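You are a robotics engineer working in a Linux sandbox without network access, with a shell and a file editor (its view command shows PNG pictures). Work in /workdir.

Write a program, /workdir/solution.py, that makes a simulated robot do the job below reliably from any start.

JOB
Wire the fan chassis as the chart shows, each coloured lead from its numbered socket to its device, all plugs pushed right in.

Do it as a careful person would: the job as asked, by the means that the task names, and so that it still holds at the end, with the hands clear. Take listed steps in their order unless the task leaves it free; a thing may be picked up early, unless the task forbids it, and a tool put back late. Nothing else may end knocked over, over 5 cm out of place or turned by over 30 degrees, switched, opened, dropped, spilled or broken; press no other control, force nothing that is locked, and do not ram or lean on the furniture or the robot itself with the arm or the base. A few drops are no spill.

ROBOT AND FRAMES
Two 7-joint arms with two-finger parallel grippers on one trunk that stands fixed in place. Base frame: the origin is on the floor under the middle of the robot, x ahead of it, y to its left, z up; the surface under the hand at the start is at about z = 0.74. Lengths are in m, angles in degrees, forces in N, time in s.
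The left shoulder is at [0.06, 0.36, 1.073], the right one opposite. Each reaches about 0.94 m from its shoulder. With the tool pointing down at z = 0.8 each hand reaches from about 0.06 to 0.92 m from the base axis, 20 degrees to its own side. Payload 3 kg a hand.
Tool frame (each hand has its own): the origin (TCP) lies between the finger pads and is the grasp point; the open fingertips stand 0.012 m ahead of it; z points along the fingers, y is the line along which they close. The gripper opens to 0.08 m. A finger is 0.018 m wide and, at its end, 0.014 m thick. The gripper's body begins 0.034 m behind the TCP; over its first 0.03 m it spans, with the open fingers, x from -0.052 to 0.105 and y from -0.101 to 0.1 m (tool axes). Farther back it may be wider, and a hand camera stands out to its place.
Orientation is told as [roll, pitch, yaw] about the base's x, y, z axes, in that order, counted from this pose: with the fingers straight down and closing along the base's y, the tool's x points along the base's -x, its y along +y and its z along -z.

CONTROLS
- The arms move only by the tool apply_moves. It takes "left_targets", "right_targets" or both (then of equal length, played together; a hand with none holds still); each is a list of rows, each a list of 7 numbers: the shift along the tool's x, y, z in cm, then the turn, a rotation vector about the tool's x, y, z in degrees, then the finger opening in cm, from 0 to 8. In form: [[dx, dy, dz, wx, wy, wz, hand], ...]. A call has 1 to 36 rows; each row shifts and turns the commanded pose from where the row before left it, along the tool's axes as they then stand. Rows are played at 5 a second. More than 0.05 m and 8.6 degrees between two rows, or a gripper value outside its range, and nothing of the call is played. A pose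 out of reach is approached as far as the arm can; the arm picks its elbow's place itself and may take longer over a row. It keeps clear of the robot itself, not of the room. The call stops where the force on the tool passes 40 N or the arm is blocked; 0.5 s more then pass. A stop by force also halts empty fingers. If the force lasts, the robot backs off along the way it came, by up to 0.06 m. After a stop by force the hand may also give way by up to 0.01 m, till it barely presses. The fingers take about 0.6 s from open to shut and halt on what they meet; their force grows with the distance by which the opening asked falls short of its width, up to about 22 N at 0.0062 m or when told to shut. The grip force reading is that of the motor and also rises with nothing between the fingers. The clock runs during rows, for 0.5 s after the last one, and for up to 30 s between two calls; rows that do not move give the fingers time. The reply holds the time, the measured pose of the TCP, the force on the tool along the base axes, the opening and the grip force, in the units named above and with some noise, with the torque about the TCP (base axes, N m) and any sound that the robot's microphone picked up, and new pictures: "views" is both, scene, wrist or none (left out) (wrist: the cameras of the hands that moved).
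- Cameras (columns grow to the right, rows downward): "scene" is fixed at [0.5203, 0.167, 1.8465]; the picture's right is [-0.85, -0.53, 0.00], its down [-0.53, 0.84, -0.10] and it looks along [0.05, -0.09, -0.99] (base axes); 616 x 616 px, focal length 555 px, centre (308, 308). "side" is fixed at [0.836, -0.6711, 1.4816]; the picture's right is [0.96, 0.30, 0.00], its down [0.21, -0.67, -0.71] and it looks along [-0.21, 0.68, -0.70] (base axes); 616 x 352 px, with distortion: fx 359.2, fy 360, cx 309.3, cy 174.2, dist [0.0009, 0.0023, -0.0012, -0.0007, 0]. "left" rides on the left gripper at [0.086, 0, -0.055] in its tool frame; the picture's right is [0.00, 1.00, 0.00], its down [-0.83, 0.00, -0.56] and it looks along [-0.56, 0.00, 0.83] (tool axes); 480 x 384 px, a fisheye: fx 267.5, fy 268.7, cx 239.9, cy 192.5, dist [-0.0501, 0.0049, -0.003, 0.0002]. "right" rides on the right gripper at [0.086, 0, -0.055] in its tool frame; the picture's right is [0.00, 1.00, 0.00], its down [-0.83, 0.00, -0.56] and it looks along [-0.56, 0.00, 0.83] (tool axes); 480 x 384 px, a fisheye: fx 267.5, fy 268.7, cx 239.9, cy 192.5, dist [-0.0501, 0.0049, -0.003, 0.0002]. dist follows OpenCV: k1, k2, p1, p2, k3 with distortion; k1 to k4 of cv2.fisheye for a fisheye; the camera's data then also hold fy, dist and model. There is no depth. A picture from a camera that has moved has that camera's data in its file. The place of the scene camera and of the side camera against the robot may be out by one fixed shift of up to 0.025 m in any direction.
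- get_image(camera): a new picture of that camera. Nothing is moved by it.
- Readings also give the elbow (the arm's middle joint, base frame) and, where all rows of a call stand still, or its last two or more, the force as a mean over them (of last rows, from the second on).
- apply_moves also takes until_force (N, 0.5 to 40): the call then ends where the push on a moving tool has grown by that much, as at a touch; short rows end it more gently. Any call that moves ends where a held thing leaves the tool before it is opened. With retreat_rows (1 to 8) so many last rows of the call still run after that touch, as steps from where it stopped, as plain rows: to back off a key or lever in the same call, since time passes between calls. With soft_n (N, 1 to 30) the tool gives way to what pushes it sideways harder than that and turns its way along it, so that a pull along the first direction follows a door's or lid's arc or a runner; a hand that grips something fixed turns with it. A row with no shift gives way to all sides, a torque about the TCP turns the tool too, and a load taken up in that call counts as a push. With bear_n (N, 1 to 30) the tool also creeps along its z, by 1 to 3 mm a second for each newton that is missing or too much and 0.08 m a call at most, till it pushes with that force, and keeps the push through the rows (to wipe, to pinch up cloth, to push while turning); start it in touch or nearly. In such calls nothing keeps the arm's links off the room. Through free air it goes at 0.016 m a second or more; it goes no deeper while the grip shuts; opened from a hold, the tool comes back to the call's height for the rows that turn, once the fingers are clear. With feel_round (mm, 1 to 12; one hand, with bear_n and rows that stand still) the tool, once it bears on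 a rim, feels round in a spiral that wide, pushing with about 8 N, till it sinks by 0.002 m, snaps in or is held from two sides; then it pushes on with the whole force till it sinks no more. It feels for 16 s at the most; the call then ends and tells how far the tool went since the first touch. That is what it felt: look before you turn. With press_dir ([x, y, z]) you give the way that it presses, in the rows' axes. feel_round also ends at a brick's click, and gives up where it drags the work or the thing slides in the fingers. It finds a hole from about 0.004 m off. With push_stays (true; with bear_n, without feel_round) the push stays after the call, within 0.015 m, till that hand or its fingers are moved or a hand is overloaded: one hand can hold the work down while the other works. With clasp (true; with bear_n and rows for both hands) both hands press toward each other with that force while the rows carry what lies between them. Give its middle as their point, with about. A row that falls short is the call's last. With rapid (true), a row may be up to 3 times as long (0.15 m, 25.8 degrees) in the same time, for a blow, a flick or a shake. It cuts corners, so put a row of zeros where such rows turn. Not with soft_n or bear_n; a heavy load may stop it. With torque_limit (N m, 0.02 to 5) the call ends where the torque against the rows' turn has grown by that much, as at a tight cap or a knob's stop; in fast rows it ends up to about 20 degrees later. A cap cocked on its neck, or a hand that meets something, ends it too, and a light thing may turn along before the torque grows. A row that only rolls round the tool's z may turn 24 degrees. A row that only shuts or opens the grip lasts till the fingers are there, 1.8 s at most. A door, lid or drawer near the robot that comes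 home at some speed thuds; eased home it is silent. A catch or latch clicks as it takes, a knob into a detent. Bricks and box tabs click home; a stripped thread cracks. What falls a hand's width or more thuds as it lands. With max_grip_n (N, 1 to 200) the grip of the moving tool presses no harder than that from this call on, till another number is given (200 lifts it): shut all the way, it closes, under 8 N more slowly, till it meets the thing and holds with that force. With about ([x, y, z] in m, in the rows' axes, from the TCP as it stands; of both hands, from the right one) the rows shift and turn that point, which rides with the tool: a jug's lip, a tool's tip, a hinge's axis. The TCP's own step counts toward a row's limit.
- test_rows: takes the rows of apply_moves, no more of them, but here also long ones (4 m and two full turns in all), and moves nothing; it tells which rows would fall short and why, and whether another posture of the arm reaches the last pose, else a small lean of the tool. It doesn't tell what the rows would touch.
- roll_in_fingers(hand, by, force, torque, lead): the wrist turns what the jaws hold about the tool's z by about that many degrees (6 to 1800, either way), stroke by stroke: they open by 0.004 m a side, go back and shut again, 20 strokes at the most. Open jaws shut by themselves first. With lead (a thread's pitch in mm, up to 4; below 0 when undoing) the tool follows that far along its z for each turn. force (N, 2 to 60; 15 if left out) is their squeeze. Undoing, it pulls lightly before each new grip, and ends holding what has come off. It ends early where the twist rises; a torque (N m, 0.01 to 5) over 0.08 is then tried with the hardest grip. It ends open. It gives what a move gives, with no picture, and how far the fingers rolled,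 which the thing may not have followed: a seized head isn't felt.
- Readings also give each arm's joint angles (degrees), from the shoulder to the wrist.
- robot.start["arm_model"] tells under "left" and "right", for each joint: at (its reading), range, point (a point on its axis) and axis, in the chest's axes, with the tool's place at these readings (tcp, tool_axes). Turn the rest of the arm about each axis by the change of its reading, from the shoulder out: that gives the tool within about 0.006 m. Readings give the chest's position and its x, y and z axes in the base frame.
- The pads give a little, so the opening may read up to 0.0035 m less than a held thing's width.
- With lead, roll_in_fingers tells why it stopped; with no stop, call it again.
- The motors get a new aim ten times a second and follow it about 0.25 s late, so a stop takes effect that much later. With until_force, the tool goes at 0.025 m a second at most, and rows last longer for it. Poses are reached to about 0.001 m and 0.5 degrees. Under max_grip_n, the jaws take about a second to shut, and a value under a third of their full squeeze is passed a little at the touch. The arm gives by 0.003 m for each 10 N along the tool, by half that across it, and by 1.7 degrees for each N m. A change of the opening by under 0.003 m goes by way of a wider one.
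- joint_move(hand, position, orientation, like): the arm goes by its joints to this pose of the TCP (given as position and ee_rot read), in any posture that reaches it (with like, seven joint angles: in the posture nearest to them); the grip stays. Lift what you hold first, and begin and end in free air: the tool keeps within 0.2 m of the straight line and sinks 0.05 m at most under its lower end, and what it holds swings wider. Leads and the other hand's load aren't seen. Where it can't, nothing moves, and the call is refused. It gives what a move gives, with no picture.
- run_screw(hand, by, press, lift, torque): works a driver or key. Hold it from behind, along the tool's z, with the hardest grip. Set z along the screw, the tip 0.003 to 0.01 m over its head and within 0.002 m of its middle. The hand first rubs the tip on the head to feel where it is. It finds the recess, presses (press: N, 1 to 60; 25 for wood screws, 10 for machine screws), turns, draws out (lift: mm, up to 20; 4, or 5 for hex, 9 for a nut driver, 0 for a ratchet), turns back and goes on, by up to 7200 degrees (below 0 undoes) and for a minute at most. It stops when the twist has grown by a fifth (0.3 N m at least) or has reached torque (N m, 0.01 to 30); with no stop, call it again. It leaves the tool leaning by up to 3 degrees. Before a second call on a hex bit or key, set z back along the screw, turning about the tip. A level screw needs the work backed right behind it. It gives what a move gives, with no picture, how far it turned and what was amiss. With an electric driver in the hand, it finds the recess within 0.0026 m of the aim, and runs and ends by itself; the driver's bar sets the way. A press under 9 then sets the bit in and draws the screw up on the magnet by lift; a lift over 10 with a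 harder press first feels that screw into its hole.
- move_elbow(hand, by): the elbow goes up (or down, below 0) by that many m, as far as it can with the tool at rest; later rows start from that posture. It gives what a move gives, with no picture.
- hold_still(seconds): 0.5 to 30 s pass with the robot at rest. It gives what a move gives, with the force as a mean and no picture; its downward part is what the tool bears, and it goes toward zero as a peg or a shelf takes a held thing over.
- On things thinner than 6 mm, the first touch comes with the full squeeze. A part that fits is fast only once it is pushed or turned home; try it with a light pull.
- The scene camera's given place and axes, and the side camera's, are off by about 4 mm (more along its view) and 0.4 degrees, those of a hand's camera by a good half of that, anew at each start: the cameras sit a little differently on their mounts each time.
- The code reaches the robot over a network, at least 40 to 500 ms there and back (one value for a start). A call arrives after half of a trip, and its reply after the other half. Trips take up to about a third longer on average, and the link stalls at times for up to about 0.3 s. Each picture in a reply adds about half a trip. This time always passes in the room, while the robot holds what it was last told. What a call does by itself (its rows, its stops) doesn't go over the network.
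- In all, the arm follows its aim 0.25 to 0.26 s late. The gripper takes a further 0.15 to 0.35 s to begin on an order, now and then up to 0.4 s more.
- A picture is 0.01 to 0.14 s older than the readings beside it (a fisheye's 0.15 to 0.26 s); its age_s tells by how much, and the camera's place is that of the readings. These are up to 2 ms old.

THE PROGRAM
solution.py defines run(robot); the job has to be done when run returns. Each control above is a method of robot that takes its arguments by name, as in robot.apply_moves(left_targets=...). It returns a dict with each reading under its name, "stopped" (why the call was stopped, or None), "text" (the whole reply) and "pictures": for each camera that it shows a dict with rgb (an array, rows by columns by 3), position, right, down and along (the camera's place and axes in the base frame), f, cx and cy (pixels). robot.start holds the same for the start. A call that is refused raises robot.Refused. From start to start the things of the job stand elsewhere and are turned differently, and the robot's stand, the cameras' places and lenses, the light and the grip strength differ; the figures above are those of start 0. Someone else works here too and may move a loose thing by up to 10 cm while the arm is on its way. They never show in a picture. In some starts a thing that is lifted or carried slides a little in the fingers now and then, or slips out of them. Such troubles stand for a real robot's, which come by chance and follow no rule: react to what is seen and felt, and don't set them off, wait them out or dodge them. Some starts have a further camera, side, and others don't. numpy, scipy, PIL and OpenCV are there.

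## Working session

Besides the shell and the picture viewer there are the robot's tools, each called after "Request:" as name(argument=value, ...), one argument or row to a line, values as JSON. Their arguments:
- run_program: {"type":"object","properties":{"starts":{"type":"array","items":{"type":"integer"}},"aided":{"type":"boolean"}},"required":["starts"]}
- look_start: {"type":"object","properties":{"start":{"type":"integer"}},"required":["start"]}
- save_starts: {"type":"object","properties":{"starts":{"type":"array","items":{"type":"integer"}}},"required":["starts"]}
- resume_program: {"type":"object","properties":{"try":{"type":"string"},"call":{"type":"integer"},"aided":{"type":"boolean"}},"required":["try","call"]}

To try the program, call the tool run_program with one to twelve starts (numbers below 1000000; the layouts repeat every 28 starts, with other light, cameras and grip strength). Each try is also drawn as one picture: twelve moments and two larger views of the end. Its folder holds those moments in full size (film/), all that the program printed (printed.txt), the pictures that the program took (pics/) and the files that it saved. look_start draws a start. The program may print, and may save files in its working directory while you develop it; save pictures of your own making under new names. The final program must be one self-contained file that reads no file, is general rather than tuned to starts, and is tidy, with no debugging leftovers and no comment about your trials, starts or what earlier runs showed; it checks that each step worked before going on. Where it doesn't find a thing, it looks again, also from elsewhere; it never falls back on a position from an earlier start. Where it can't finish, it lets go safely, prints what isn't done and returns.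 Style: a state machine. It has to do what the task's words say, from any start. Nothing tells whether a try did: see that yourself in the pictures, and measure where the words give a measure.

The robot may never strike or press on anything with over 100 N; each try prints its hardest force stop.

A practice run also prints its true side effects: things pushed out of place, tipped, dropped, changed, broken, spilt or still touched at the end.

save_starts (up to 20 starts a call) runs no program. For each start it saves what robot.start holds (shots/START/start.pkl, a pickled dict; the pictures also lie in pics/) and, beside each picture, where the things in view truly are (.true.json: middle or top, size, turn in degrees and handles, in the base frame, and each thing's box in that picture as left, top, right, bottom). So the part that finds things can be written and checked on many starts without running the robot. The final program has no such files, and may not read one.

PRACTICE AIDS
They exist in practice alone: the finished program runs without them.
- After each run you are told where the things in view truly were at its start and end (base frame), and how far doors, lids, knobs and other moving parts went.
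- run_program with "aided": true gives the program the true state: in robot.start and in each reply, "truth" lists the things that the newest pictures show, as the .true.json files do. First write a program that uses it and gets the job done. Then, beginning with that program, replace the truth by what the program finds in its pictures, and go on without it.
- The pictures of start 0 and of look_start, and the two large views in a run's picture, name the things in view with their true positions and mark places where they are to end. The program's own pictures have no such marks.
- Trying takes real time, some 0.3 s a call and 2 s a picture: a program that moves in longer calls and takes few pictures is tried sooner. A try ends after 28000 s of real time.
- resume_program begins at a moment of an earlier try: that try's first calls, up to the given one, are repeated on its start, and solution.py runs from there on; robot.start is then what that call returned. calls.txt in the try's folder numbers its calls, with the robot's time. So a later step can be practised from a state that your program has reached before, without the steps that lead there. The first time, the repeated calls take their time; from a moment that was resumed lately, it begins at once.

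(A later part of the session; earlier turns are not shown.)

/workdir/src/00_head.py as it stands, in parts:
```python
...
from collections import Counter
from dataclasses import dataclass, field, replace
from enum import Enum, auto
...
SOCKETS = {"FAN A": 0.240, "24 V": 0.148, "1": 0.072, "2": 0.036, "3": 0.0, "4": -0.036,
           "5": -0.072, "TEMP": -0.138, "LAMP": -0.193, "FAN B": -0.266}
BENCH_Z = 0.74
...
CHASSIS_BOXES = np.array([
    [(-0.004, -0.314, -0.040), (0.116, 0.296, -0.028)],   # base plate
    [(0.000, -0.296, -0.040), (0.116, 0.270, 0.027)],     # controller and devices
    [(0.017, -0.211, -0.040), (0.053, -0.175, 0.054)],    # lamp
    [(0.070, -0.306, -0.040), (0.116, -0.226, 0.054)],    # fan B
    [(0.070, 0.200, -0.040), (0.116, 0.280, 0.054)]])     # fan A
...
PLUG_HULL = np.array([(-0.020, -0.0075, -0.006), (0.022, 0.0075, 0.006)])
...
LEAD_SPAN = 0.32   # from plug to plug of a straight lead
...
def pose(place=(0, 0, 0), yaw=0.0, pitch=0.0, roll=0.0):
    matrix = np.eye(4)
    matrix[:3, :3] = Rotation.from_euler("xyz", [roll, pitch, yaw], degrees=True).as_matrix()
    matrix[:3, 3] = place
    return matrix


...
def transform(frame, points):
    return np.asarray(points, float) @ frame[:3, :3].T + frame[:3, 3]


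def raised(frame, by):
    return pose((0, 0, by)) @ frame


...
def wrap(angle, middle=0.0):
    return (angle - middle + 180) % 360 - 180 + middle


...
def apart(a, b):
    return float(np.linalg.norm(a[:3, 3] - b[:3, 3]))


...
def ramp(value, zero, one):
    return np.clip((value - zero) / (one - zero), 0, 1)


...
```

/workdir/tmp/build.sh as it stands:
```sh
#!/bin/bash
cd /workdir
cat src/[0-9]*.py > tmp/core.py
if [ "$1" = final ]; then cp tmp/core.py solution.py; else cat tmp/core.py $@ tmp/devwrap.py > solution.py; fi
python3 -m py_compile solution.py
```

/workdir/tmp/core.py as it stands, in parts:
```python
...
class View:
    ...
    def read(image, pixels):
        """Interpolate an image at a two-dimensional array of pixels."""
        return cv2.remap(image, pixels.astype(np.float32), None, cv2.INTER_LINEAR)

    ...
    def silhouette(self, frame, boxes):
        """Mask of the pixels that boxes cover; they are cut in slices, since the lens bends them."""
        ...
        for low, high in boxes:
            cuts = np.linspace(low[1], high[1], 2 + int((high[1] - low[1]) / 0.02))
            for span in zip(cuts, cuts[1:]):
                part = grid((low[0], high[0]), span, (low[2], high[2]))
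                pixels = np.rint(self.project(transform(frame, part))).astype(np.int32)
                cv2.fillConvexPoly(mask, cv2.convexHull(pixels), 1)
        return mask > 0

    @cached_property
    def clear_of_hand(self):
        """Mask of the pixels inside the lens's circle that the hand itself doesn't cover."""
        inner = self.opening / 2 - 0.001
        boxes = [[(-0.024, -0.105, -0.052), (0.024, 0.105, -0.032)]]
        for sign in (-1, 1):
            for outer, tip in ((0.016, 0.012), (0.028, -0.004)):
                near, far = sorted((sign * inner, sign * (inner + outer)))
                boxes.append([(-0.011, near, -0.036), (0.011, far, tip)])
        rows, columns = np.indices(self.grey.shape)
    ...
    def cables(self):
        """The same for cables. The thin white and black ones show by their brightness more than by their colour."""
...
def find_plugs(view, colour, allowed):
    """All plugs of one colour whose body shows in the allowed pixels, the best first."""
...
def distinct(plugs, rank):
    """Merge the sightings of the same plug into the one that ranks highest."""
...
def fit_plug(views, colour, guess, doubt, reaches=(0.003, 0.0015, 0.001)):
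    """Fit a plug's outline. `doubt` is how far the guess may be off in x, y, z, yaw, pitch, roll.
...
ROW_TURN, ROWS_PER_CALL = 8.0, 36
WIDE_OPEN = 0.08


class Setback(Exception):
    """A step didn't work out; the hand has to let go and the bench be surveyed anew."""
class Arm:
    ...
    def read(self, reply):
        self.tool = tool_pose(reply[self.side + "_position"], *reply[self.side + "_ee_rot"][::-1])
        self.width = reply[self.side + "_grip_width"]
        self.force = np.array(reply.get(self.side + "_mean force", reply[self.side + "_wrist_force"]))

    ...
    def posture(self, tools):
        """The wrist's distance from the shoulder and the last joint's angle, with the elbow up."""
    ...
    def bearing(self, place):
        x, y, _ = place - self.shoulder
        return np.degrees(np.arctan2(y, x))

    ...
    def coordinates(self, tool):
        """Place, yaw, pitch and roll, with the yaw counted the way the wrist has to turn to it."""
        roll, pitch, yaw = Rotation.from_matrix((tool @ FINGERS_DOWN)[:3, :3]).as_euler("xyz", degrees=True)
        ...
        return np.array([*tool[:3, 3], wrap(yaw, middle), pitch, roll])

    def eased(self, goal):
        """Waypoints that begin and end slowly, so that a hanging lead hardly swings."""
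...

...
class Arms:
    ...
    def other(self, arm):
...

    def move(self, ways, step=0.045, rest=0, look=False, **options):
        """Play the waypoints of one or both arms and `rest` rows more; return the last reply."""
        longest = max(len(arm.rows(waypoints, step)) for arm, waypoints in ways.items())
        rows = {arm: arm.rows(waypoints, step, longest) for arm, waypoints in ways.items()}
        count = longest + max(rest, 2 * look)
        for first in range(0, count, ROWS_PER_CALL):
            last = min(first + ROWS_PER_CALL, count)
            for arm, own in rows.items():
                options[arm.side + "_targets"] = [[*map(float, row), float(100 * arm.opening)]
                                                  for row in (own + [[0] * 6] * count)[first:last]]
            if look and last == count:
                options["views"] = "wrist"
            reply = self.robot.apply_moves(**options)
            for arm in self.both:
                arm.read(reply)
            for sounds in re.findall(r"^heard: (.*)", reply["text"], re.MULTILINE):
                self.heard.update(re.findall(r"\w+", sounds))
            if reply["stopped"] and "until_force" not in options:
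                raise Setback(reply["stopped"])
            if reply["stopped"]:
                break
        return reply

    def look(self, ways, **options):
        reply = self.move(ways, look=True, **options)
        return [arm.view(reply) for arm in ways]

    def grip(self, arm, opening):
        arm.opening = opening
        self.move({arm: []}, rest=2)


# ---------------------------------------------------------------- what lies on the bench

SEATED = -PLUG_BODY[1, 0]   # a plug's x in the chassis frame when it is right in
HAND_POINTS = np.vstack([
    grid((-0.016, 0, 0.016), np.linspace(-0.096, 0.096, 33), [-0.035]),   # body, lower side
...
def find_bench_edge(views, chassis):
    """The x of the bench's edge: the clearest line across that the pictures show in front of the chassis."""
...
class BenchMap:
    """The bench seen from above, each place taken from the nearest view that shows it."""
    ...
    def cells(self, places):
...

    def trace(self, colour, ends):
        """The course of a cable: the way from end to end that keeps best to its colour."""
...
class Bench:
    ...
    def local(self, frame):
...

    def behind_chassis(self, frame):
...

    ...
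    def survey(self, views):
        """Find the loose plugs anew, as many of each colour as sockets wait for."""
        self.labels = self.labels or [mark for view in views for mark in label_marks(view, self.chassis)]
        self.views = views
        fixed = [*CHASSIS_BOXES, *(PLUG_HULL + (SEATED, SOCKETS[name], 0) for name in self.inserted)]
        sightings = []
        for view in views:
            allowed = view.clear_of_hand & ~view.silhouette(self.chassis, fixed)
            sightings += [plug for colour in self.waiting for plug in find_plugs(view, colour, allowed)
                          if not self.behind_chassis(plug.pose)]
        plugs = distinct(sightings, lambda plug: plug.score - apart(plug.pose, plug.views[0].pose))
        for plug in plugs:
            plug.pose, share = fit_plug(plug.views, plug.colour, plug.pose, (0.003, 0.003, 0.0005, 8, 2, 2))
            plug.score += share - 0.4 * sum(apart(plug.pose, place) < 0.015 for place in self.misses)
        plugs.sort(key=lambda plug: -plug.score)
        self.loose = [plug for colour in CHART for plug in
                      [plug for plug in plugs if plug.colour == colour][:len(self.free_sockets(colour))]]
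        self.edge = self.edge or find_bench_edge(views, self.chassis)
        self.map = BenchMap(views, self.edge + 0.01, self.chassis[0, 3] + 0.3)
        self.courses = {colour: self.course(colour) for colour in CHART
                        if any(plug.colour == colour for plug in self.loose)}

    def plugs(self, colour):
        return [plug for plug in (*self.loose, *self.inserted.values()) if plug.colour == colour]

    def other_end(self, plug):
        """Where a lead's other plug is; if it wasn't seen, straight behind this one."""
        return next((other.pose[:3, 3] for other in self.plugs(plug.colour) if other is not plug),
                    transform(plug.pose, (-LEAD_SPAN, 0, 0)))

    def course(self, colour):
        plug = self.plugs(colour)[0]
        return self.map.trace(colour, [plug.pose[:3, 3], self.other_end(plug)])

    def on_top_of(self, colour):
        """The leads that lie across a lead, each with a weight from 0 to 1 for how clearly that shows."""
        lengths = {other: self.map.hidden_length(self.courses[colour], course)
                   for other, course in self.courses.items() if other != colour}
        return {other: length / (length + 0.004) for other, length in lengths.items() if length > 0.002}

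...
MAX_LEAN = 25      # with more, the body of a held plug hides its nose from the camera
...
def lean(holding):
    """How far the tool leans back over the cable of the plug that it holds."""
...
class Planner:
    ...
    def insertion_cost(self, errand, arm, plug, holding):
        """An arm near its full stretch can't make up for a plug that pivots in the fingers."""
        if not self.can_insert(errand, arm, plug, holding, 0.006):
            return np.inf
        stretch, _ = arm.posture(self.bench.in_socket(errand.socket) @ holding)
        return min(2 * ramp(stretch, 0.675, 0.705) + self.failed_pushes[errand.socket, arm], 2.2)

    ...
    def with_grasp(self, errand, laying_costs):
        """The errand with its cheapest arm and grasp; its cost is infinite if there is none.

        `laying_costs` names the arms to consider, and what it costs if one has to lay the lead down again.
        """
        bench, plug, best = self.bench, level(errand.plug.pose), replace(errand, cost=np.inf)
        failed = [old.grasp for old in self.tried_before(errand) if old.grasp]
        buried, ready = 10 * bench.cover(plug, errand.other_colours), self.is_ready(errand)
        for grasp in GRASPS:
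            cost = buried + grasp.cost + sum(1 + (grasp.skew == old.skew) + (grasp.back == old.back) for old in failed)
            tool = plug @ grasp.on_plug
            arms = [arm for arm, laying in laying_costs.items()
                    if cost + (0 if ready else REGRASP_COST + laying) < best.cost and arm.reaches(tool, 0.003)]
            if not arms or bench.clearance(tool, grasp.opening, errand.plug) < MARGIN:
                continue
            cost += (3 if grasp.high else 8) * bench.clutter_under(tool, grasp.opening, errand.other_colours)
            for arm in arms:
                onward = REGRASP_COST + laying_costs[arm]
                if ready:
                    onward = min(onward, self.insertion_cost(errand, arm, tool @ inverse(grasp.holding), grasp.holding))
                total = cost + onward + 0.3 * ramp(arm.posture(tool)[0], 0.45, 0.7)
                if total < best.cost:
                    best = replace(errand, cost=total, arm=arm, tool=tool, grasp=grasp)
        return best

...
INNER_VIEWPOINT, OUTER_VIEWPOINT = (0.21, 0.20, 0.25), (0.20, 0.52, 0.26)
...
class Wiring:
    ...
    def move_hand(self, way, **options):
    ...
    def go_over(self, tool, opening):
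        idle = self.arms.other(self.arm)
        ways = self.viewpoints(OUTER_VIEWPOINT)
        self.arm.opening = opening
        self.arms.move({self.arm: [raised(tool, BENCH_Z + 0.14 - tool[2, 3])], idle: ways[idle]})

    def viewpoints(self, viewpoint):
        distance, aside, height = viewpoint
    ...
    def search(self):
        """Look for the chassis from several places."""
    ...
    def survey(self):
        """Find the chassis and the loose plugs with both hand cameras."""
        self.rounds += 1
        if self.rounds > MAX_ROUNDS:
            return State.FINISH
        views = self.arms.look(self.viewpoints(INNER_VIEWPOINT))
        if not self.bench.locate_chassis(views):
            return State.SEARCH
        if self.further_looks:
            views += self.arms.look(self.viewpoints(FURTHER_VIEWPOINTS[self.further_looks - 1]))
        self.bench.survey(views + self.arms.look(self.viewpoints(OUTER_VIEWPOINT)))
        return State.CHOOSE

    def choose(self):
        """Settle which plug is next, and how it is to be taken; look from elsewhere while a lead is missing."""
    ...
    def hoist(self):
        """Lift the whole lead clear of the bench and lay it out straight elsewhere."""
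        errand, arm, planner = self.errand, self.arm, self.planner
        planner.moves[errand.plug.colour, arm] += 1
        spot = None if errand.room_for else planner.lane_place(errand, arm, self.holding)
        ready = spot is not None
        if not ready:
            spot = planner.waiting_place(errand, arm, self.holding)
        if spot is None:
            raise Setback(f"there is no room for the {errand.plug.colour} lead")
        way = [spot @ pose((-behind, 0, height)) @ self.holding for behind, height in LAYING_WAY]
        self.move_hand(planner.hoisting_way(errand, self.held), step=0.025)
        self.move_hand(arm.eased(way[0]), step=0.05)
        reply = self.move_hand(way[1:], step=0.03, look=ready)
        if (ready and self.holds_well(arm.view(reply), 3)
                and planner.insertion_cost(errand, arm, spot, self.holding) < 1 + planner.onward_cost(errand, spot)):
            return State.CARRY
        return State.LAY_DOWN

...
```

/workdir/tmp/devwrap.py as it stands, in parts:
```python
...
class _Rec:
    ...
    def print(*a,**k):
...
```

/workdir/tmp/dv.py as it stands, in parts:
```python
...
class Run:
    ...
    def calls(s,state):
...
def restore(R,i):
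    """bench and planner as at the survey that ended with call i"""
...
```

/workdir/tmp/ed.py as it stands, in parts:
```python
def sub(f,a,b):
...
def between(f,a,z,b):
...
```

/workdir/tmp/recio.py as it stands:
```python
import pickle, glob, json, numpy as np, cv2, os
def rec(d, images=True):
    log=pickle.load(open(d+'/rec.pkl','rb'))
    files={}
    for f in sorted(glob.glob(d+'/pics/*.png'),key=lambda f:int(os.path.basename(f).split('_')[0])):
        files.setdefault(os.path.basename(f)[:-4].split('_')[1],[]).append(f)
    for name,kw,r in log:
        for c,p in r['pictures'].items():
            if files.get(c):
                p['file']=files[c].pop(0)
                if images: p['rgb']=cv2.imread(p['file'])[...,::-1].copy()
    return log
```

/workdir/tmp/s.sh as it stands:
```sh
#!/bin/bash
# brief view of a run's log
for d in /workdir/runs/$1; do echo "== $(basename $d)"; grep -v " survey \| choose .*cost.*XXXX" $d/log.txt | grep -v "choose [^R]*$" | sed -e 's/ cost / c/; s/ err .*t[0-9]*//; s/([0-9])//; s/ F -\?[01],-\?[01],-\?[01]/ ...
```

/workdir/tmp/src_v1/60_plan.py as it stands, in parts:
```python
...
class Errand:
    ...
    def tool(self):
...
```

View /workdir/tmp/m.png

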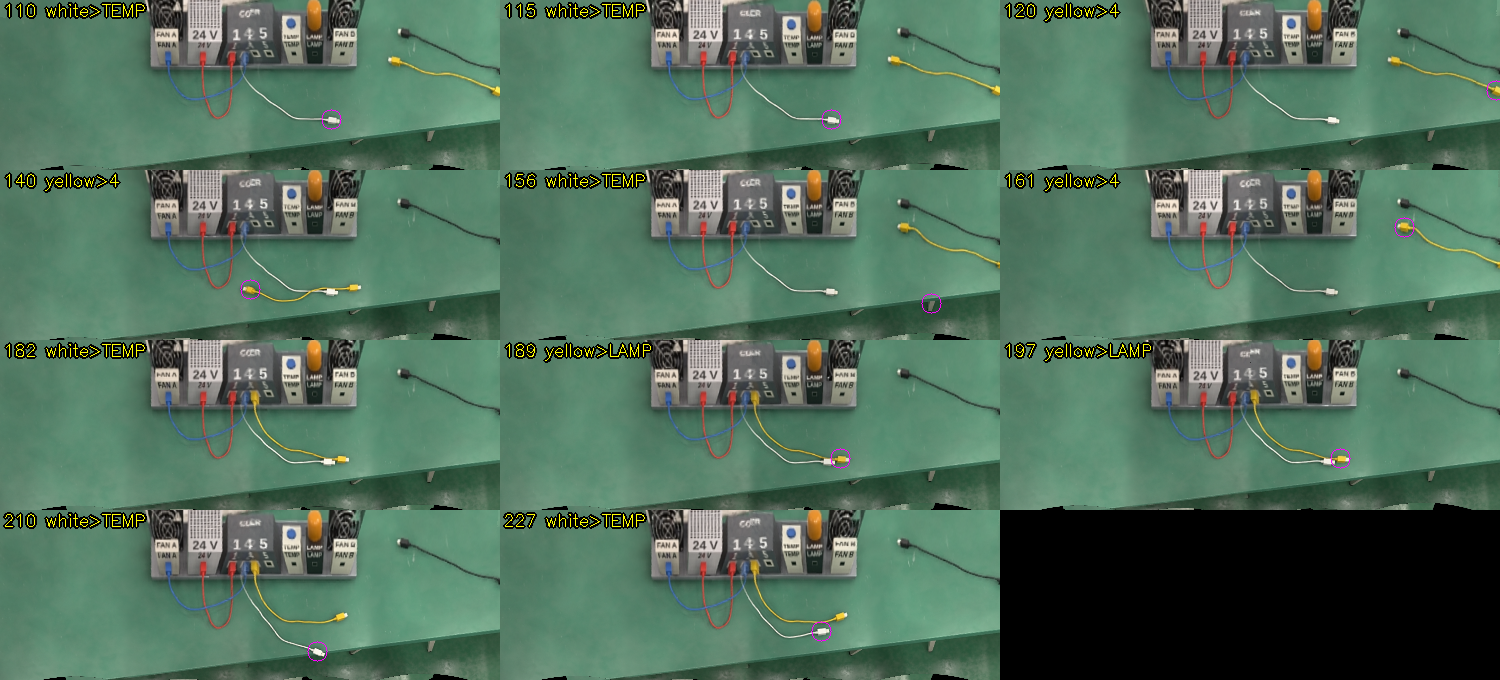

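```bash
cd /workdir && cat tmp/ed.py; cat > tmp/e12.py <<'EOF'
from ed import *
sub('40','''        self.width = reply[self.side + "_grip_width"]
''','''        self.width, self.joints = reply[self.side + "_grip_width"], reply[self.side + "_joint angles"]
''')
sub('40','''            if reply["stopped"]:
                break
        return reply
''','''            if reply["stopped"]:
                return reply
        if any(waypoints and apart(arm.tool, waypoints[-1]) > 0.03 for arm, waypoints in ways.items()):
            raise Setback("a hand fell short of its goal")
        return reply

    def unwind(self, arm):
        """Bring back the first and third joints, which creep toward their ends as the arm moves to and fro."""
        first, second, third, *others = arm.joints
        if abs(third) > MAX_WINDING:
            like = [-arm.sign * arm.bearing(arm.tool[:3, 3]), second * np.cos(np.radians(third)), 0,
                    others[0], 0, others[2], arm.posture(arm.tool)[1]]
            *place, yaw, pitch, roll = arm.coordinates(arm.tool).tolist()
            with suppress(self.robot.Refused):
                arm.read(self.robot.joint_move(hand=arm.side, position=place, orientation=[roll, pitch, wrap(yaw)],
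                                               like=[*map(float, like)]))
''')
sub('40','''WIDE_OPEN = 0.08
''','''MAX_WINDING = 35
WIDE_OPEN = 0.08
''')
sub('00','''from dataclasses''','''from contextlib import suppress
from dataclasses''')
sub('70','''        self.arms.move({self.arm: [raised(tool, BENCH_Z + 0.14 - tool[2, 3])], idle: ways[idle]})
''','''        self.arms.move({self.arm: [raised(tool, BENCH_Z + 0.14 - tool[2, 3])], idle: ways[idle]})
        self.arms.unwind(self.arm)
''')
sub('70','''        self.bench.survey(views + self.arms.look(self.viewpoints(OUTER_VIEWPOINT)))
''','''        self.bench.survey(views + self.arms.look(self.viewpoints(OUTER_VIEWPOINT)))
        for arm in self.arms.both:
            self.arms.unwind(arm)
''')
sub('70','''        self.move_hand(arm.eased(way[0]), step=0.05)
''','''        self.move_hand(arm.eased(way[0]), step=0.05)
        self.arms.unwind(arm)
''')
between('50','''        self.views = views
        fixed''','''    def plugs(self''','''        self.views = views
        self.edge = self.edge or find_bench_edge(views, self.chassis)
        self.map = BenchMap(views, self.edge + 0.01, self.chassis[0, 3] + 0.3)
        fixed = [*CHASSIS_BOXES, *(PLUG_HULL + (SEATED, SOCKETS[name], 0) for name in self.inserted)]
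        sightings = []
        for view in views:
            allowed = view.clear_of_hand & ~view.silhouette(self.chassis, fixed)
            sightings += [plug for colour in self.waiting for plug in find_plugs(view, colour, allowed)
                          if plug.pose[0, 3] > self.edge - 0.005 and not self.behind_chassis(plug.pose)]
        plugs = distinct(sightings, lambda plug: plug.score - apart(plug.pose, plug.views[0].pose))
        for plug in plugs:
            plug.pose, share = fit_plug(plug.views, plug.colour, plug.pose, (0.003, 0.003, 0.0005, 8, 2, 2))
            plug.score += share - 0.4 * sum(apart(plug.pose, place) < 0.015 for place in self.misses)
        plugs.sort(key=lambda plug: -plug.score)
        self.loose, self.courses = [], {}
        for colour in self.waiting:
            self.find_lead(colour, [plug for plug in plugs if plug.colour == colour][:5])

    def find_lead(self, colour, plugs):
        """Of all that look like a lead's plugs, keep the likeliest ones that a cable joins."""
        inserted, options = self.plugs(colour), []
        for chosen in [[plug] for plug in plugs] + [*itertools.combinations(plugs, 2)] * (not inserted):
            ends = [plug.pose[:3, 3] for plug in (*chosen, *inserted)] + [transform(chosen[0].pose, (-LEAD_SPAN, 0, 0))]
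            if np.linalg.norm(ends[0] - ends[1]) < LEAD_SPAN + 0.04:
                course = self.map.trace(colour, ends[:2])
                length = self.map.CELL * self.map.cables[colour][self.map.cells(course)].sum()
                options.append((sum(plug.score - 1 for plug in chosen) + 8 * min(length, 0.25), chosen, course))
        if options:
            _, chosen, self.courses[colour] = max(options, key=lambda option: option[0])
            self.loose += chosen

''')
between('50','''    def course(self, colour):''','''    def on_top_of''','')
sub('60','''sum(1 + (grasp.skew == old.skew) + (grasp.back == old.back) for old in failed)''','''sum(grasp.likeness(old) for old in failed)''')
sub('60','''    @cached_property
    def opening(self):''','''    def likeness(self, other):
        return 0.5 + 0.7 * (self.skew == other.skew) + 0.7 * (self.back == other.back) + (self.pitch == other.pitch)

    @cached_property
    def opening(self):''')
sub('60','''        return min(2 * ramp(stretch, 0.675, 0.705) + self.failed_pushes[errand.socket, arm], 2.2)''',
'''        strain = 2 * ramp(stretch, 0.675, 0.705) + ramp(lean(holding), 15, MAX_LEAN)
        return min(strain + self.failed_pushes[errand.socket, arm], 2.2)''')
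sub('60','''"""An arm near its full stretch can't make up for a plug that pivots in the fingers."""''','''"""Near its full stretch or its greatest lean, an arm can't make up for a plug that pivots in the fingers."""''')
EOF
python3 tmp/e12.py && tmp/build.sh tmp/trace.py && cat tmp/t21.py | head -70; cat tmp/devwrap.py
```

```text
def sub(f,a,b):
    f='/workdir/'+f if '/' in f else [x for x in __import__('glob').glob('/workdir/src/'+f+'*')][0]
    s=open(f).read(); assert s.count(a)==1,(f,a,s.count(a)); open(f,'w').write(s.replace(a,b))
def between(f,a,z,b):
    f='/workdir/'+f if '/' in f else [x for x in __import__('glob').glob('/workdir/src/'+f+'*')][0]
    s=open(f).read(); assert s.count(a)==1,(f,a,s.count(a)); i=s.index(a); j=s.index(z,i+1); open(f,'w').write(s[:i]+b+s[j:])
from dv import *
import pickle,time,types
TR=pickle.load(open('tmp/truth.pkl','rb'))
for i in map(int,sys.argv[1:]):
    st=pickle.load(open(f'shots/{i}/start.pkl','rb'))
    arms=Arms(types.SimpleNamespace(start=st)); b=Bench(); vs=[a.view(st) for a in arms.both]; b.locate_chassis(vs); b.survey(vs)
    b.loose=[Plug(t['name'].split()[0],pose(t['centre'],t['yaw']+90),2) for t in TR[i] if t['name'].endswith('plug')]
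    b.courses={c:b.course(c) for c in CHART}; tops={c:b.on_top_of(c) for c in CHART}; loops={}
    b.on_top_of=lambda c:tops[c]
    P=Planner(b,arms); s='%d: '%i; t=time.time(); M=b.map
    def clutter(points,colours):
        return sum(np.mean(KDTree({**loops,**b.courses}[c][:,:2]).query(points[:,:2])[0]<0.003) for c in colours)
    b.clutter=clutter
    loc=lambda f:'%.0f,%.0f,%.0f'%(-100*b.local(f)[0,3],100*b.local(f)[1,3],heading(b.local(f)))
    L=transform(inverse(b.chassis),M.points)
    for r in range(26):
        if not b.loose: break
        m=np.ones(M.points.shape[:2],np.float32)
        for c in {**loops,**b.courses}.values(): m[M.cells(c)]=0
        m=cv2.erode(m,None); m[(L[...,0]>0)&(abs(L[...,1]+0.01)<0.32)|(abs(L[...,1]+0.02)>0.78)]=0; M.cables['mat']=m
        e=P.next_errand()
        if e is None: s+='STUCK'; break
        col=e.plug.colour; c=('k' if col=='black' else col[0])+e.arm.side[0].upper()
        if tops[col]: c+='!UNDER'
        if not e.grasp: s+=f'{c}RAKE '; e.plug.pose=pose(e.stroke*0.9)@e.plug.pose; continue
        held=e.tool@inverse(e.grasp.holding); H=e.grasp.holding
        ok=P.is_ready(e) and P.can_insert(e,e.arm,held,H)
        if e.grasp.cost>0.9: c+='g%.1f'%e.grasp.cost
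        for d in tops.values(): d.pop(col,None)
        tops[col]={}
        other=[p for p in b.loose if p.colour==col and p is not e.plug]
        if not ok and other:
            P.moves[col,e.arm]+=1; cost=0; sp=None if e.room_for else P.lane_place(e,e.arm,H)
            if sp is None: sp=P.waiting_place(e,e.arm,H)
            if sp is None: s+=c+'NOROOM'; break
            e.plug.pose=sp; other[0].pose=sp@pose((-0.32,0,0),180); b.courses[col]=np.linspace(sp[:3,3],other[0].pose[:3,3],300)
            for o in b.courses:
                if o!=col and KDTree(b.courses[o]).query(b.courses[col])[0].min()<0.005: tops[o][col]=0.6; c+='^'
            ok=P.is_ready(e) and P.insertion_cost(e,e.arm,sp,H)<1+P.onward_cost(e,sp)
            c+='*'+('[%s]'%loc(sp) if not P.is_ready(e) else '')+('c%.0f'%cost if cost>2.5 else '')
        elif not ok: e.plug.pose=P.resting_place(e,held,H); c+='BACK'
        if ok:
            b.loose.remove(e.plug); b.inserted[e.socket]=Plug(col,b.in_socket(e.socket),1); c+='+'; S=level(b.in_socket(e.socket))[:3,3]
            if other:
                other[0].pose=b.lying(-b.local(other[0].pose)[0,3],SOCKETS[e.socket]-0.25*e.side,-90*e.side); b.courses[col]=np.linspace(S,other[0].pose[:3,3],300)
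            else:
                del b.courses[col]; ends=[SOCKETS[n] for n in CHART[col]]; h=np.ptp(ends)/2; a=np.linspace(0,np.pi,300)
                loops[col]=transform(b.chassis,np.c_[-0.03-np.sqrt(2*(0.28/np.pi)**2-h*h)*np.sin(a),np.mean(ends)+h*np.cos(a),0*a-0.036])
        s+=c+' '
    print(s,'n=%d %.0fs'%(r,time.time()-t),flush=True)

# ---- development recorder ----
import pickle as _pk, io as _io, sys as _sys, traceback as _tb
class _Rec:
    def __init__(s, robot):
        s._r=robot; s.start=robot.start; s.Refused=robot.Refused; s.log=[]; s._put('start',{},robot.start)
    def _put(s,name,kw,r):
        d={k:v for k,v in r.items() if k!='pictures'}
        d['pictures']={c:{**{k:v for k,v in p.items() if k!='rgb'},'png':0} for c,p in (r.get('pictures') or {}).items()}
        s.log.append((name,kw,d))
    def __getattr__(s,name):
        f=getattr(s._r,name)
        def g(**kw):
            r=f(**kw); s._put(name,kw,r); return r
        return g
_run=run
def run(robot):
    global print, _REC
    rec=_REC=_Rec(robot); out=[]
    import builtins
    def print(*a,**k):
        out.append('[%d] '%(len(rec.log)-1)+' '.join(str(x) for x in a))
    np.set_printoptions(precision=4,suppress=True,linewidth=200)
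    try:
        _run(rec)
    except Exception:
        out.append(_tb.format_exc()); builtins.print('CRASH')
    finally:
        open('log.txt','w').write('\n'.join(out)+'\n')
        for _,_,d in rec.log:
            for p in d['pictures'].values(): p.pop('png')
        _pk.dump(rec.log,open('rec.pkl','wb'))
        builtins.print('\n'.join(out[-2:])[-400:])
```

```bash
cd /workdir && sed -i 's/b.courses={c:b.course(c) for c in CHART}/b.courses={c:b.map.trace(c,[p.pose[:3,3] for p in b.plugs(c)]) for c in CHART}/' tmp/t21.py && cat > tmp/t34.py <<'EOF'
from dv import *
import time
for name in sys.argv[1:]:
    R=Run(name); ts=[]
    for i in R.calls('survey'):
        t=time.time(); b,p=restore(R,i); ts.append(time.time()-t)
        T=R.L[i][2].get('truth',[])+R.L[i-1][2].get('truth',[])
        bad=[q for q in b.loose if min([np.linalg.norm(t['centre']-q.pose[:3,3]) for t in T if t['name']==q.colour+' plug']+[1])>0.012]
        if bad or len(b.loose)+len(b.inserted)!=10: print(name,i,len(b.loose)+len(b.inserted),[(q.colour,100*b.local(q.pose)[:2,3],round(q.score,1)) for q in bad])
    print(name,'max time %.1f'%max(ts))
EOF
python3 tmp/t34.py 017_start5 017_start2 & python3 tmp/t34.py 017_start3 017_start4; wait
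```

```text
017_start5 max time 3.1
017_start2 max time 3.2
017_start3 max time 3.4
017_start4 max time 2.9
```

Request:
run_program(
  starts=[3,6,8,10,11,12],
  aided=true,
)

```text
start 3: the program ran to its end; ended at 694 s after 243 calls; force stops 0; side effects: none; picture: runs/018_start3/film.png
truly, at the start (base frame, m): red lead middle [0.521, 0.391, 0.743]; red plug middle [0.556, 0.548, 0.746], turned -13.0 degrees; red plug middle [0.485, 0.234, 0.746], turned 167.0 degrees; blue lead middle [0.655, -0.232, 0.743]; blue plug middle [0.673, -0.072, 0.746], turned -7.0 degrees; blue plug middle [0.636, -0.392, 0.746], turned 173.0 degrees; white lead middle [0.573, -0.138, 0.743]; white plug middle [0.569, 0.023, 0.746], turned 1.0 degrees; white plug middle [0.576, -0.299, 0.746], turned -179.0 degrees; yellow lead middle [0.636, 0.367, 0.746]; yellow plug middle [0.607, 0.523, 0.746], turned 7.0 degrees; yellow plug middle [0.703, 0.222, 0.746], turned -145.0 degrees; black lead middle [0.64, 0.188, 0.743]; black plug middle [0.657, 0.348, 0.746], turned -5.0 degrees; black plug middle [0.624, 0.028, 0.746], turned 174.0 degrees
truly, at the end (base frame, m): red lead middle [0.629, 0.234, 0.761]; red plug middle [0.715, 0.278, 0.78], turned -92.0 degrees; red plug middle [0.713, 0.202, 0.78], turned -92.0 degrees; blue lead middle [0.646, 0.274, 0.77]; blue plug middle [0.719, 0.369, 0.78], turned -91.0 degrees; blue plug middle [0.712, 0.166, 0.78], turned -93.0 degrees; white lead middle [0.63, 0.056, 0.76]; white plug middle [0.71, 0.13, 0.78], turned -92.0 degrees; white plug middle [0.706, -0.008, 0.78], turned -92.0 degrees; yellow lead middle [0.631, 0.023, 0.761]; yellow plug middle [0.704, -0.063, 0.78], turned -92.0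 degrees; yellow plug middle [0.709, 0.094, 0.78], turned -92.0 degrees; black lead middle [0.634, -0.039, 0.768]; black plug middle [0.702, -0.136, 0.78], turned -92.0 degrees; black plug middle [0.708, 0.058, 0.781], turned -91.0 degrees; fan chassis middle [0.777, 0.118, 0.787], turned -92.0 degrees
[243] 694s(1) inspect -0.2 -0.3 -0.3 -0.0 -2.1 -0.3 0.0 -0.6 -0.1 -1.3
[243] 694s(0) finish .

start 6: the program ran to its end; ended at 645 s after 248 calls; force stops 0; side effects: none; picture: runs/018_start6/film.png
truly, at the start (base frame, m): red lead middle [0.636, 0.343, 0.743]; red plug middle [0.631, 0.505, 0.746], turned 2.0 degrees; red plug middle [0.649, 0.183, 0.746], turned -169.0 degrees; blue lead middle [0.619, -0.129, 0.744]; blue plug middle [0.648, 0.029, 0.746], turned -9.0 degrees; blue plug middle [0.586, -0.285, 0.746], turned 167.0 degrees; white lead middle [0.596, -0.154, 0.743]; white plug middle [0.535, -0.005, 0.746], turned 22.0 degrees; white plug middle [0.655, -0.304, 0.746], turned -161.0 degrees; yellow lead middle [0.629, 0.124, 0.743]; yellow plug middle [0.653, 0.283, 0.746], turned -6.0 degrees; yellow plug middle [0.586, -0.029, 0.746], turned 159.0 degrees; black lead middle [0.599, 0.26, 0.743]; black plug middle [0.585, 0.419, 0.746], turned 11.0 degrees; black plug middle [0.594, 0.099, 0.746], turned 175.0 degrees
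truly, at the end (base frame, m): red lead middle [0.664, 0.153, 0.76]; red plug middle [0.741, 0.212, 0.78], turned -83.0 degrees; red plug middle [0.751, 0.136, 0.78], turned -82.0 degrees; blue lead middle [0.673, 0.196, 0.769]; blue plug middle [0.755, 0.1, 0.78], turned -83.0 degrees; blue plug middle [0.729, 0.303, 0.78], turned -82.0 degrees; white lead middle [0.692, -0.021, 0.76]; white plug middle [0.76, 0.065, 0.78], turned -83.0 degrees; white plug middle [0.778, -0.072, 0.78], turned -83.0 degrees; yellow lead middle [0.698, -0.053, 0.762]; yellow plug middle [0.785, -0.126, 0.78], turned -83.0 degrees; yellow plug middle [0.764, 0.029, 0.781], turned -82.0 degrees; black lead middle [0.712, -0.114, 0.767]; black plug middle [0.769, -0.006, 0.78], turned -83.0 degrees; black plug middle [0.794, -0.199, 0.78], turned -83.0 degrees; fan chassis middle [0.827, 0.064, 0.787], turned -83.0 degrees
[248] 645s(1) inspect -2.1 -2.5 -2.3 -1.6 -1.4 -0.9 -0.6 -1.0 -0.9 -0.7
[248] 645s(0) finish .

start 8: the program ran to its end; ended at 1213 s after 401 calls; force stops 1, the hardest at 40 N; side effects: none; picture: runs/018_start8/film.png
truly, at the start (base frame, m): red lead middle [0.569, 0.384, 0.743]; red plug middle [0.604, 0.541, 0.746], turned -13.0 degrees; red plug middle [0.533, 0.227, 0.746], turned 167.0 degrees; blue lead middle [0.562, -0.083, 0.743]; blue plug middle [0.565, 0.078, 0.746], turned -1.0 degrees; blue plug middle [0.558, -0.244, 0.746], turned 179.0 degrees; white lead middle [0.61, -0.238, 0.743]; white plug middle [0.587, -0.078, 0.746], turned 8.0 degrees; white plug middle [0.633, -0.397, 0.746], turned -172.0 degrees; yellow lead middle [0.596, 0.209, 0.743]; yellow plug middle [0.581, 0.37, 0.746], turned 5.0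 degrees; yellow plug middle [0.611, 0.049, 0.746], turned -175.0 degrees; black lead middle [0.631, 0.325, 0.743]; black plug middle [0.687, 0.476, 0.746], turned -20.0 degrees; black plug middle [0.575, 0.175, 0.746], turned 159.0 degrees; fan chassis middle [0.743, 0.084, 0.787], turned -84.0 degrees
truly, at the end (base frame, m): red lead middle [0.556, 0.16, 0.761]; red plug middle [0.631, 0.221, 0.78], turned -80.0 degrees; red plug middle [0.644, 0.146, 0.78], turned -80.0 degrees; blue lead middle [0.564, 0.203, 0.77]; blue plug middle [0.615, 0.312, 0.78], turned -80.0 degrees; blue plug middle [0.65, 0.111, 0.78], turned -80.0 degrees; white lead middle [0.592, -0.012, 0.76]; white plug middle [0.68, -0.06, 0.78], turned -80.0 degrees; white plug middle [0.657, 0.076, 0.78], turned -80.0 degrees; yellow lead middle [0.599, -0.044, 0.763]; yellow plug middle [0.69, -0.114, 0.78], turned -81.0 degrees; yellow plug middle [0.663, 0.04, 0.78], turned -80.0 degrees; black lead middle [0.635, -0.171, 0.747]; black plug middle [0.526, -0.084, 0.748], turned -161.0 degrees; black plug middle [0.634, -0.281, 0.75], turned 120.0 degrees; fan chassis middle [0.724, 0.077, 0.787], turned -80.0 degrees
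[399] Not done: the black lead isn't right in socket FAN B.
[401] 1213s(0) finish .

start 10: the program ran to its end; ended at 800 s after 268 calls; force stops 0; side effects: none; picture: runs/018_start10/film.png
truly, at the start (base frame, m): red lead middle [0.69, 0.45, 0.743]; red plug middle [0.637, 0.601, 0.746], turned 20.0 degrees; red plug middle [0.745, 0.298, 0.746], turned -159.0 degrees; blue lead middle [0.628, 0.027, 0.744]; blue plug middle [0.609, 0.185, 0.746], turned 5.0 degrees; blue plug middle [0.654, -0.131, 0.746], turned -171.0 degrees; white lead middle [0.641, -0.087, 0.743]; white plug middle [0.658, 0.074, 0.746], turned -5.0 degrees; white plug middle [0.627, -0.247, 0.746], turned 176.0 degrees; yellow lead middle [0.718, 0.246, 0.743]; yellow plug middle [0.741, 0.405, 0.746], turned -8.0 degrees; yellow plug middle [0.695, 0.087, 0.746], turned 172.0 degrees; black lead middle [0.661, 0.325, 0.743]; black plug middle [0.647, 0.485, 0.746], turned 5.0 degrees; black plug middle [0.676, 0.164, 0.746], turned -175.0 degrees; fan chassis middle [0.856, 0.105, 0.787], turned -93.0 degrees
truly, at the end (base frame, m): red lead middle [0.712, 0.221, 0.76]; red plug middle [0.793, 0.19, 0.78], turned -92.0 degrees; red plug middle [0.796, 0.266, 0.78], turned -93.0 degrees; blue lead middle [0.727, 0.263, 0.769]; blue plug middle [0.791, 0.154, 0.78], turned -93.0 degrees; blue plug middle [0.801, 0.358, 0.78], turned -92.0 degrees; white lead middle [0.708, 0.047, 0.76]; white plug middle [0.79, 0.118, 0.78], turned -93.0 degrees; white plug middle [0.784, -0.02, 0.78], turned -93.0 degrees; yellow lead middle [0.709, 0.013, 0.762]; yellow plug middle [0.781, -0.074, 0.78], turned -93.0 degrees; yellow plug middle [0.788,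 0.082, 0.78], turned -92.0 degrees; black lead middle [0.712, -0.049, 0.767]; black plug middle [0.786, 0.046, 0.781], turned -92.0 degrees; black plug middle [0.778, -0.147, 0.781], turned -93.0 degrees; fan chassis middle [0.856, 0.105, 0.787], turned -93.0 degrees
[268] 800s(1) inspect -2.0 -2.1 -2.1 -2.2 -2.4 -2.0 -1.3 -2.7 -3.3 -2.7
[268] 800s(0) finish .

start 11: the program ran to its end; ended at 614 s after 217 calls; force stops 0; side effects: none; picture: runs/018_start11/film.png
truly, at the start (base frame, m): red lead middle [0.436, 0.217, 0.743]; red plug middle [0.447, 0.378, 0.746], turned -4.0 degrees; red plug middle [0.426, 0.056, 0.746], turned 176.0 degrees; blue lead middle [0.555, -0.187, 0.744]; blue plug middle [0.586, -0.029, 0.746], turned -13.0 degrees; blue plug middle [0.528, -0.345, 0.746], turned 169.0 degrees; white lead middle [0.569, -0.113, 0.743]; white plug middle [0.538, 0.045, 0.746], turned 11.0 degrees; white plug middle [0.6, -0.271, 0.746], turned -169.0 degrees; yellow lead middle [0.511, 0.287, 0.743]; yellow plug middle [0.571, 0.436, 0.746], turned -22.0 degrees; yellow plug middle [0.452, 0.137, 0.746], turned 158.0 degrees; black lead middle [0.565, 0.383, 0.743]; black plug middle [0.612, 0.537, 0.746], turned -17.0 degrees; black plug middle [0.519, 0.228, 0.746], turned 163.0 degrees; fan chassis middle [0.727, 0.086, 0.787], turned -87.0 degrees
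truly, at the end (base frame, m): red lead middle [0.571, 0.186, 0.761]; red plug middle [0.652, 0.24, 0.78], turned -87.0 degrees; red plug middle [0.656, 0.164, 0.78], turned -87.0 degrees; blue lead middle [0.583, 0.23, 0.77]; blue plug middle [0.647, 0.331, 0.78], turned -87.0 degrees; blue plug middle [0.658, 0.128, 0.78], turned -87.0 degrees; white lead middle [0.586, 0.012, 0.76]; white plug middle [0.66, 0.092, 0.78], turned -87.0 degrees; white plug middle [0.668, -0.046, 0.78], turned -87.0 degrees; yellow lead middle [0.589, -0.021, 0.764]; yellow plug middle [0.671, -0.101, 0.78], turned -87.0 degrees; yellow plug middle [0.662, 0.056, 0.78], turned -87.0 degrees; black lead middle [0.599, -0.083, 0.767]; black plug middle [0.675, -0.173, 0.78], turned -87.0 degrees; black plug middle [0.664, 0.02, 0.78], turned -86.0 degrees; fan chassis middle [0.727, 0.086, 0.787], turned -87.0 degrees
[217] 614s(1) inspect -3.1 -0.9 -0.8 -1.3 -2.7 -3.1 -2.2 -3.1 -1.3 -3.7
[217] 614s(0) finish .

start 12: the program ran to its end; ended at 653 s after 253 calls; force stops 0; side effects: none; picture: runs/018_start12/film.png
truly, at the start (base frame, m): red lead middle [0.592, 0.384, 0.743]; red plug middle [0.621, 0.542, 0.746], turned -10.0 degrees; red plug middle [0.563, 0.226, 0.746], turned 170.0 degrees; blue lead middle [0.649, -0.131, 0.743]; blue plug middle [0.617, 0.026, 0.746], turned 11.0 degrees; blue plug middle [0.681, -0.289, 0.746], turned -169.0 degrees; white lead middle [0.614, -0.213, 0.743]; white plug middle [0.574, -0.057, 0.746], turned 14.0 degrees; white plug middle [0.654, -0.369, 0.746], turned -166.0 degrees; yellow lead middle [0.71, 0.31, 0.744]; yellow plug middle [0.746, 0.467, 0.746], turned -14.0 degrees; yellow plug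 middle [0.68, 0.152, 0.746], turned 171.0 degrees; black lead middle [0.72, 0.372, 0.743]; black plug middle [0.709, 0.533, 0.746], turned -2.0 degrees; black plug middle [0.72, 0.212, 0.746], turned 171.0 degrees
truly, at the end (base frame, m): red lead middle [0.68, 0.195, 0.76]; red plug middle [0.764, 0.176, 0.78], turned -85.0 degrees; red plug middle [0.758, 0.252, 0.779], turned -85.0 degrees; blue lead middle [0.689, 0.24, 0.769]; blue plug middle [0.767, 0.141, 0.78], turned -86.0 degrees; blue plug middle [0.75, 0.344, 0.78], turned -85.0 degrees; white lead middle [0.698, 0.023, 0.761]; white plug middle [0.771, 0.105, 0.78], turned -85.0 degrees; white plug middle [0.782, -0.033, 0.78], turned -85.0 degrees; yellow lead middle [0.704, -0.01, 0.762]; yellow plug middle [0.787, -0.087, 0.78], turned -85.0 degrees; yellow plug middle [0.774, 0.069, 0.78], turned -85.0 degrees; black lead middle [0.715, -0.072, 0.767]; black plug middle [0.793, -0.16, 0.78], turned -86.0 degrees; black plug middle [0.777, 0.033, 0.78], turned -85.0 degrees; fan chassis middle [0.838, 0.101, 0.787], turned -85.0 degrees
[253] 652s(1) inspect -3.8 -1.0 -1.1 -1.3 -1.9 -1.6 -1.7 -1.1 -1.5 -1.5
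[253] 652s(0) finish .
```

```bash
cd /workdir; cat > tmp/o.sh <<'EOF'
#!/bin/bash
# only the odd lines of runs' logs
for d in /workdir/runs/$1; do echo "== $(basename $d) rounds $(grep -c ' survey ' $d/log.txt)"; python3 - $d <<'PY'
import sys,re
for l in open(sys.argv[1]+'/log.txt'):
    l=l.rstrip(); odd=re.search('Setback|REACH|UNSEEN|put_back|rake|regrip|pop|thud|search|Not done|Error|push_home',l) or ' enter ' in l and 'snap' not in l
    m=re.search(r' (take|aim) w (\S+) tip (\S+) p (\S+) sh (\S+)',l)
    if m and (not 13.3<float(m[2])<14.9 or float(m[5])>=0 and (float(m[5])<0.7 or float(m[4])>22)): odd=1
    if odd: print(re.sub(r' err .*t\d+|\(\d+\)| F -?[01],-?[01],-?[01]','',l)[:130])
PY
done
EOF
chmod +x tmp/o.sh; tmp/s.sh 018_start8 140 | grep -v "lay_down [0-9,-]*$\|take w 1[34].* sh -1.00 *$"; python3 tmp/story.py 018_start8
```

```text
== 018_start8
[4] 14s approach black -4,39,64->for red left p8 r0 s0 b1 h0 c3.2
[11] 39s hoist 19,-21,-100 w13.8
[20] 67s approach black 18,-19,-124->for red right p15 r0 s0 b1 h0 c3.3
[24] 75s take w 17.5 tip -1.0,0.0,-2.7 p 15 sh -1.00
[28] 98s hoist -2,-69,-40 w17.5
[36] 125s approach yellow 5,0,-104->for red right p8 r-15 s180 b1 h0 c4.9
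[44] 153s hoist 24,-46,90 w13.9
[52] 175s approach red 10,17,-114->1 left p8 r0 s-30 b1 h0 c3.8
[59] 196s hoist 19,6,-100 w13.9
[61] 201s aim w 13.9 tip -2.4,-0.0,-3.6 p 8 sh 1.00 dc -0.0,1.2
[63] 207s enter -0.7,0.2,-0.1! 
[64] 209s push_home 2.3,0.3,-0.3  snap
[72] 232s approach red 13,32,83->24 V left p8 r0 s-15 b1 h0 c0.4
[76] 241s take w 13.9 tip -2.6,-0.0,-3.7 p 7 sh 1.00
[78] 245s aim w 13.9 tip -3.0,-0.0,-3.6 p 7 sh 1.00 dc -0.0,2.1
[80] 252s enter 0.3,-0.0,-0.2!  snap
[86] 270s approach blue 16,-29,-102->2 left p8 r0 s0 b1 h0 c3.4
[93] 291s hoist 19,1,-100 w13.9
[95] 296s aim w 13.9 tip -1.7,0.0,-3.4 p 8 sh 1.00 dc 0.0,1.7
[97] 303s enter 2.4,-0.2,-0.3  snap
[105] 325s approach blue 14,28,89->FAN A left p0 r0 s0 b1 h0 c0.5
[109] 333s take w 14.2 tip -3.0,-0.0,-4.9 p -1 sh 1.00
[111] 338s aim w 14.2 tip -3.1,0.0,-5.0 p -0 sh 1.00 dc -0.0,1.5
[113] 345s enter 3.2,-0.1,-0.6  snap
[119] 362s approach white 11,-46,-91->3 right p8 r0 s0 b1 h0 c3.2
[126] 387s hoist 15,-1,90 w14.3
[128] 392s aim w 14.3 tip -1.2,-0.0,-3.9 p 8 sh 1.00 dc 0.0,1.6
[130] 399s enter 2.2,0.4,-0.3!  snap
[137] 418s approach white 16,-24,-95->TEMP right p8 r0 s15 b1 h0 c0.4
[141] 427s take w 13.9 tip -1.9,-0.0,-3.5 p 8 sh 1.00
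[143] 431s aim w 13.9 tip -2.0,-0.0,-3.5 p 9 sh 1.00 dc -0.0,1.2
[145] 438s enter 2.2,0.2,-0.1!  snap
[151] 454s approach yellow 24,-46,90->4 right p8 r0 s0 b1 h0 c4.4
[159] 477s hoist 15,-4,90 w14.1
[161] 482s aim w 14.2 tip -1.9,-0.0,-4.0 p 12 sh 1.00 dc -0.0,1.5
[163] 488s enter 3.7,0.0,-1.0  snap
[170] 507s approach yellow 16,-27,-95->LAMP right p8 r0 s15 b1 h0 c3.0
[175] 518s take w 14.0 tip -3.9,0.0,-3.8 p 7 sh 1.00
[177] 523s aim w 14.0 tip -4.0,0.0,-3.8 p 7 sh 1.00 dc -0.0,1.2
[179] 529s enter 1.7,0.5,-0.6!  snap
[185] 544s approach black -3,-64,-32->5 right p8 r0 s0 b1 h0 c6.0
[190] 553s take w 11.3 tip -1.0,0.0,-3.7 p 8 sh -1.00
[193] 568s hoist 15,-9,90 w11.3
[200] 588s approach black 18,-9,92->5 right p8 r0 s0 b1 h0 c4.6
[205] 598s take w 11.3 tip -1.0,0.0,-3.7 p 8 sh -1.00
[208] 610s hoist 15,-9,90 w11.3
[215] 635s approach black 12,-32,-170->5 right p8 r0 s0 b1 h0 c4.6
[219] 643s take w 16.6 tip -1.0,0.0,-3.2 p 8 sh -1.00
[222] 658s hoist 15,-9,90 w16.3
[229] 679s approach black 8,-35,-103->5 right p8 r0 s15 b1 h0 c4.8
[233] 686s take w 11.2 tip -1.0,0.0,-3.7 p 8 sh -1.00
[236] 703s hoist 15,-6,90 w11.2
[243] 728s approach black 13,-30,-163->5 right p8 r0 s0 b1 h0 c5.1
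[247] 736s take w 17.0 tip -1.0,0.0,-3.5 p 8 sh -1.00
[250] 751s hoist 15,-6,90 w16.4
[257] 771s approach black 16,-6,56->5 right p8 r0 s0 b1 h1 c5.3
[262] 781s take w 11.3 tip -1.0,0.0,-1.1 p 8 sh -1.00
[265] 793s hoist 15,-9,90 w11.2
[272] 815s approach black 10,-36,-110->5 right p8 r0 s15 b1 h0 c4.0
[277] 825s take w 11.4 tip -1.0,0.0,-2.9 p 8 sh -1.00
[280] 842s hoist 15,-6,90 w11.4
[287] 863s approach black 23,-13,114->5 right p8 r0 s0 b1 h1 c4.9
[292] 873s take w 11.3 tip -1.0,0.0,-1.1 p 8 sh -1.00
[295] 885s hoist 15,-9,90 w11.3
[302] 910s approach black 13,-32,-159->5 right p15 r0 s15 b5 h0 c5.6
[306] 919s take w 11.2 tip -5.0,0.0,-2.7 p 15 sh -1.00
[309] 934s hoist 15,-6,90 w11.3
[316] 955s approach black 14,-34,-107->5 right p8 r0 s15 b1 h0 c4.7
[321] 965s take w 11.0 tip -1.0,0.0,-3.4 p 8 sh -1.00
[324] 982s hoist 15,-6,90 w11.0
[331] 1008s approach black 13,-30,-159->5 right p15 r0 s15 b5 h0 c4.7
[335] 1015s take w 11.3 tip -5.0,0.0,-2.7 p 15 sh -1.00
[338] 1031s hoist 16,-9,90 w11.3
[345] 1052s approach black 12,-35,-117->5 right p0 r0 s0 b1 h0 c4.9
[350] 1062s take w 11.2 tip -1.0,0.0,-5.0 p -0 sh -1.00
[354] 1080s hoist 15,-6,90 w11.1
[362] 1106s approach black 19,-8,86->5 right p15 r0 s-15 b5 h0 c6.2
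[367] 1116s take w 11.3 tip -5.0,0.0,-2.2 p 15 sh -1.00
[370] 1127s hoist 15,-9,90 w11.1
[377] 1148s approach black 20,-14,107->5 right p8 r0 s0 b1 h0 c4.6
[382] 1158s take w 11.4 tip -1.0,0.0,-3.0 p 8 sh -1.00
[385] 1170s hoist 15,-9,90 w11.1
[392] 1194s approach black 14,-32,-163->5 right p8 r0 s0 b1 h0 c5.6
[396] 1203s take w 11.2 tip -1.0,0.0,-3.7 p 8 sh -1.00
[396] Setback in TAKE: stopped in row 4 (right hand): the force on the tool passed its limit at 40 N (the readings are from after the stop);
[399] Not done: the black lead isn't right in socket 5.
[399] Not done: the black lead isn't right in socket FAN B.
[401] 1213s finish .
```

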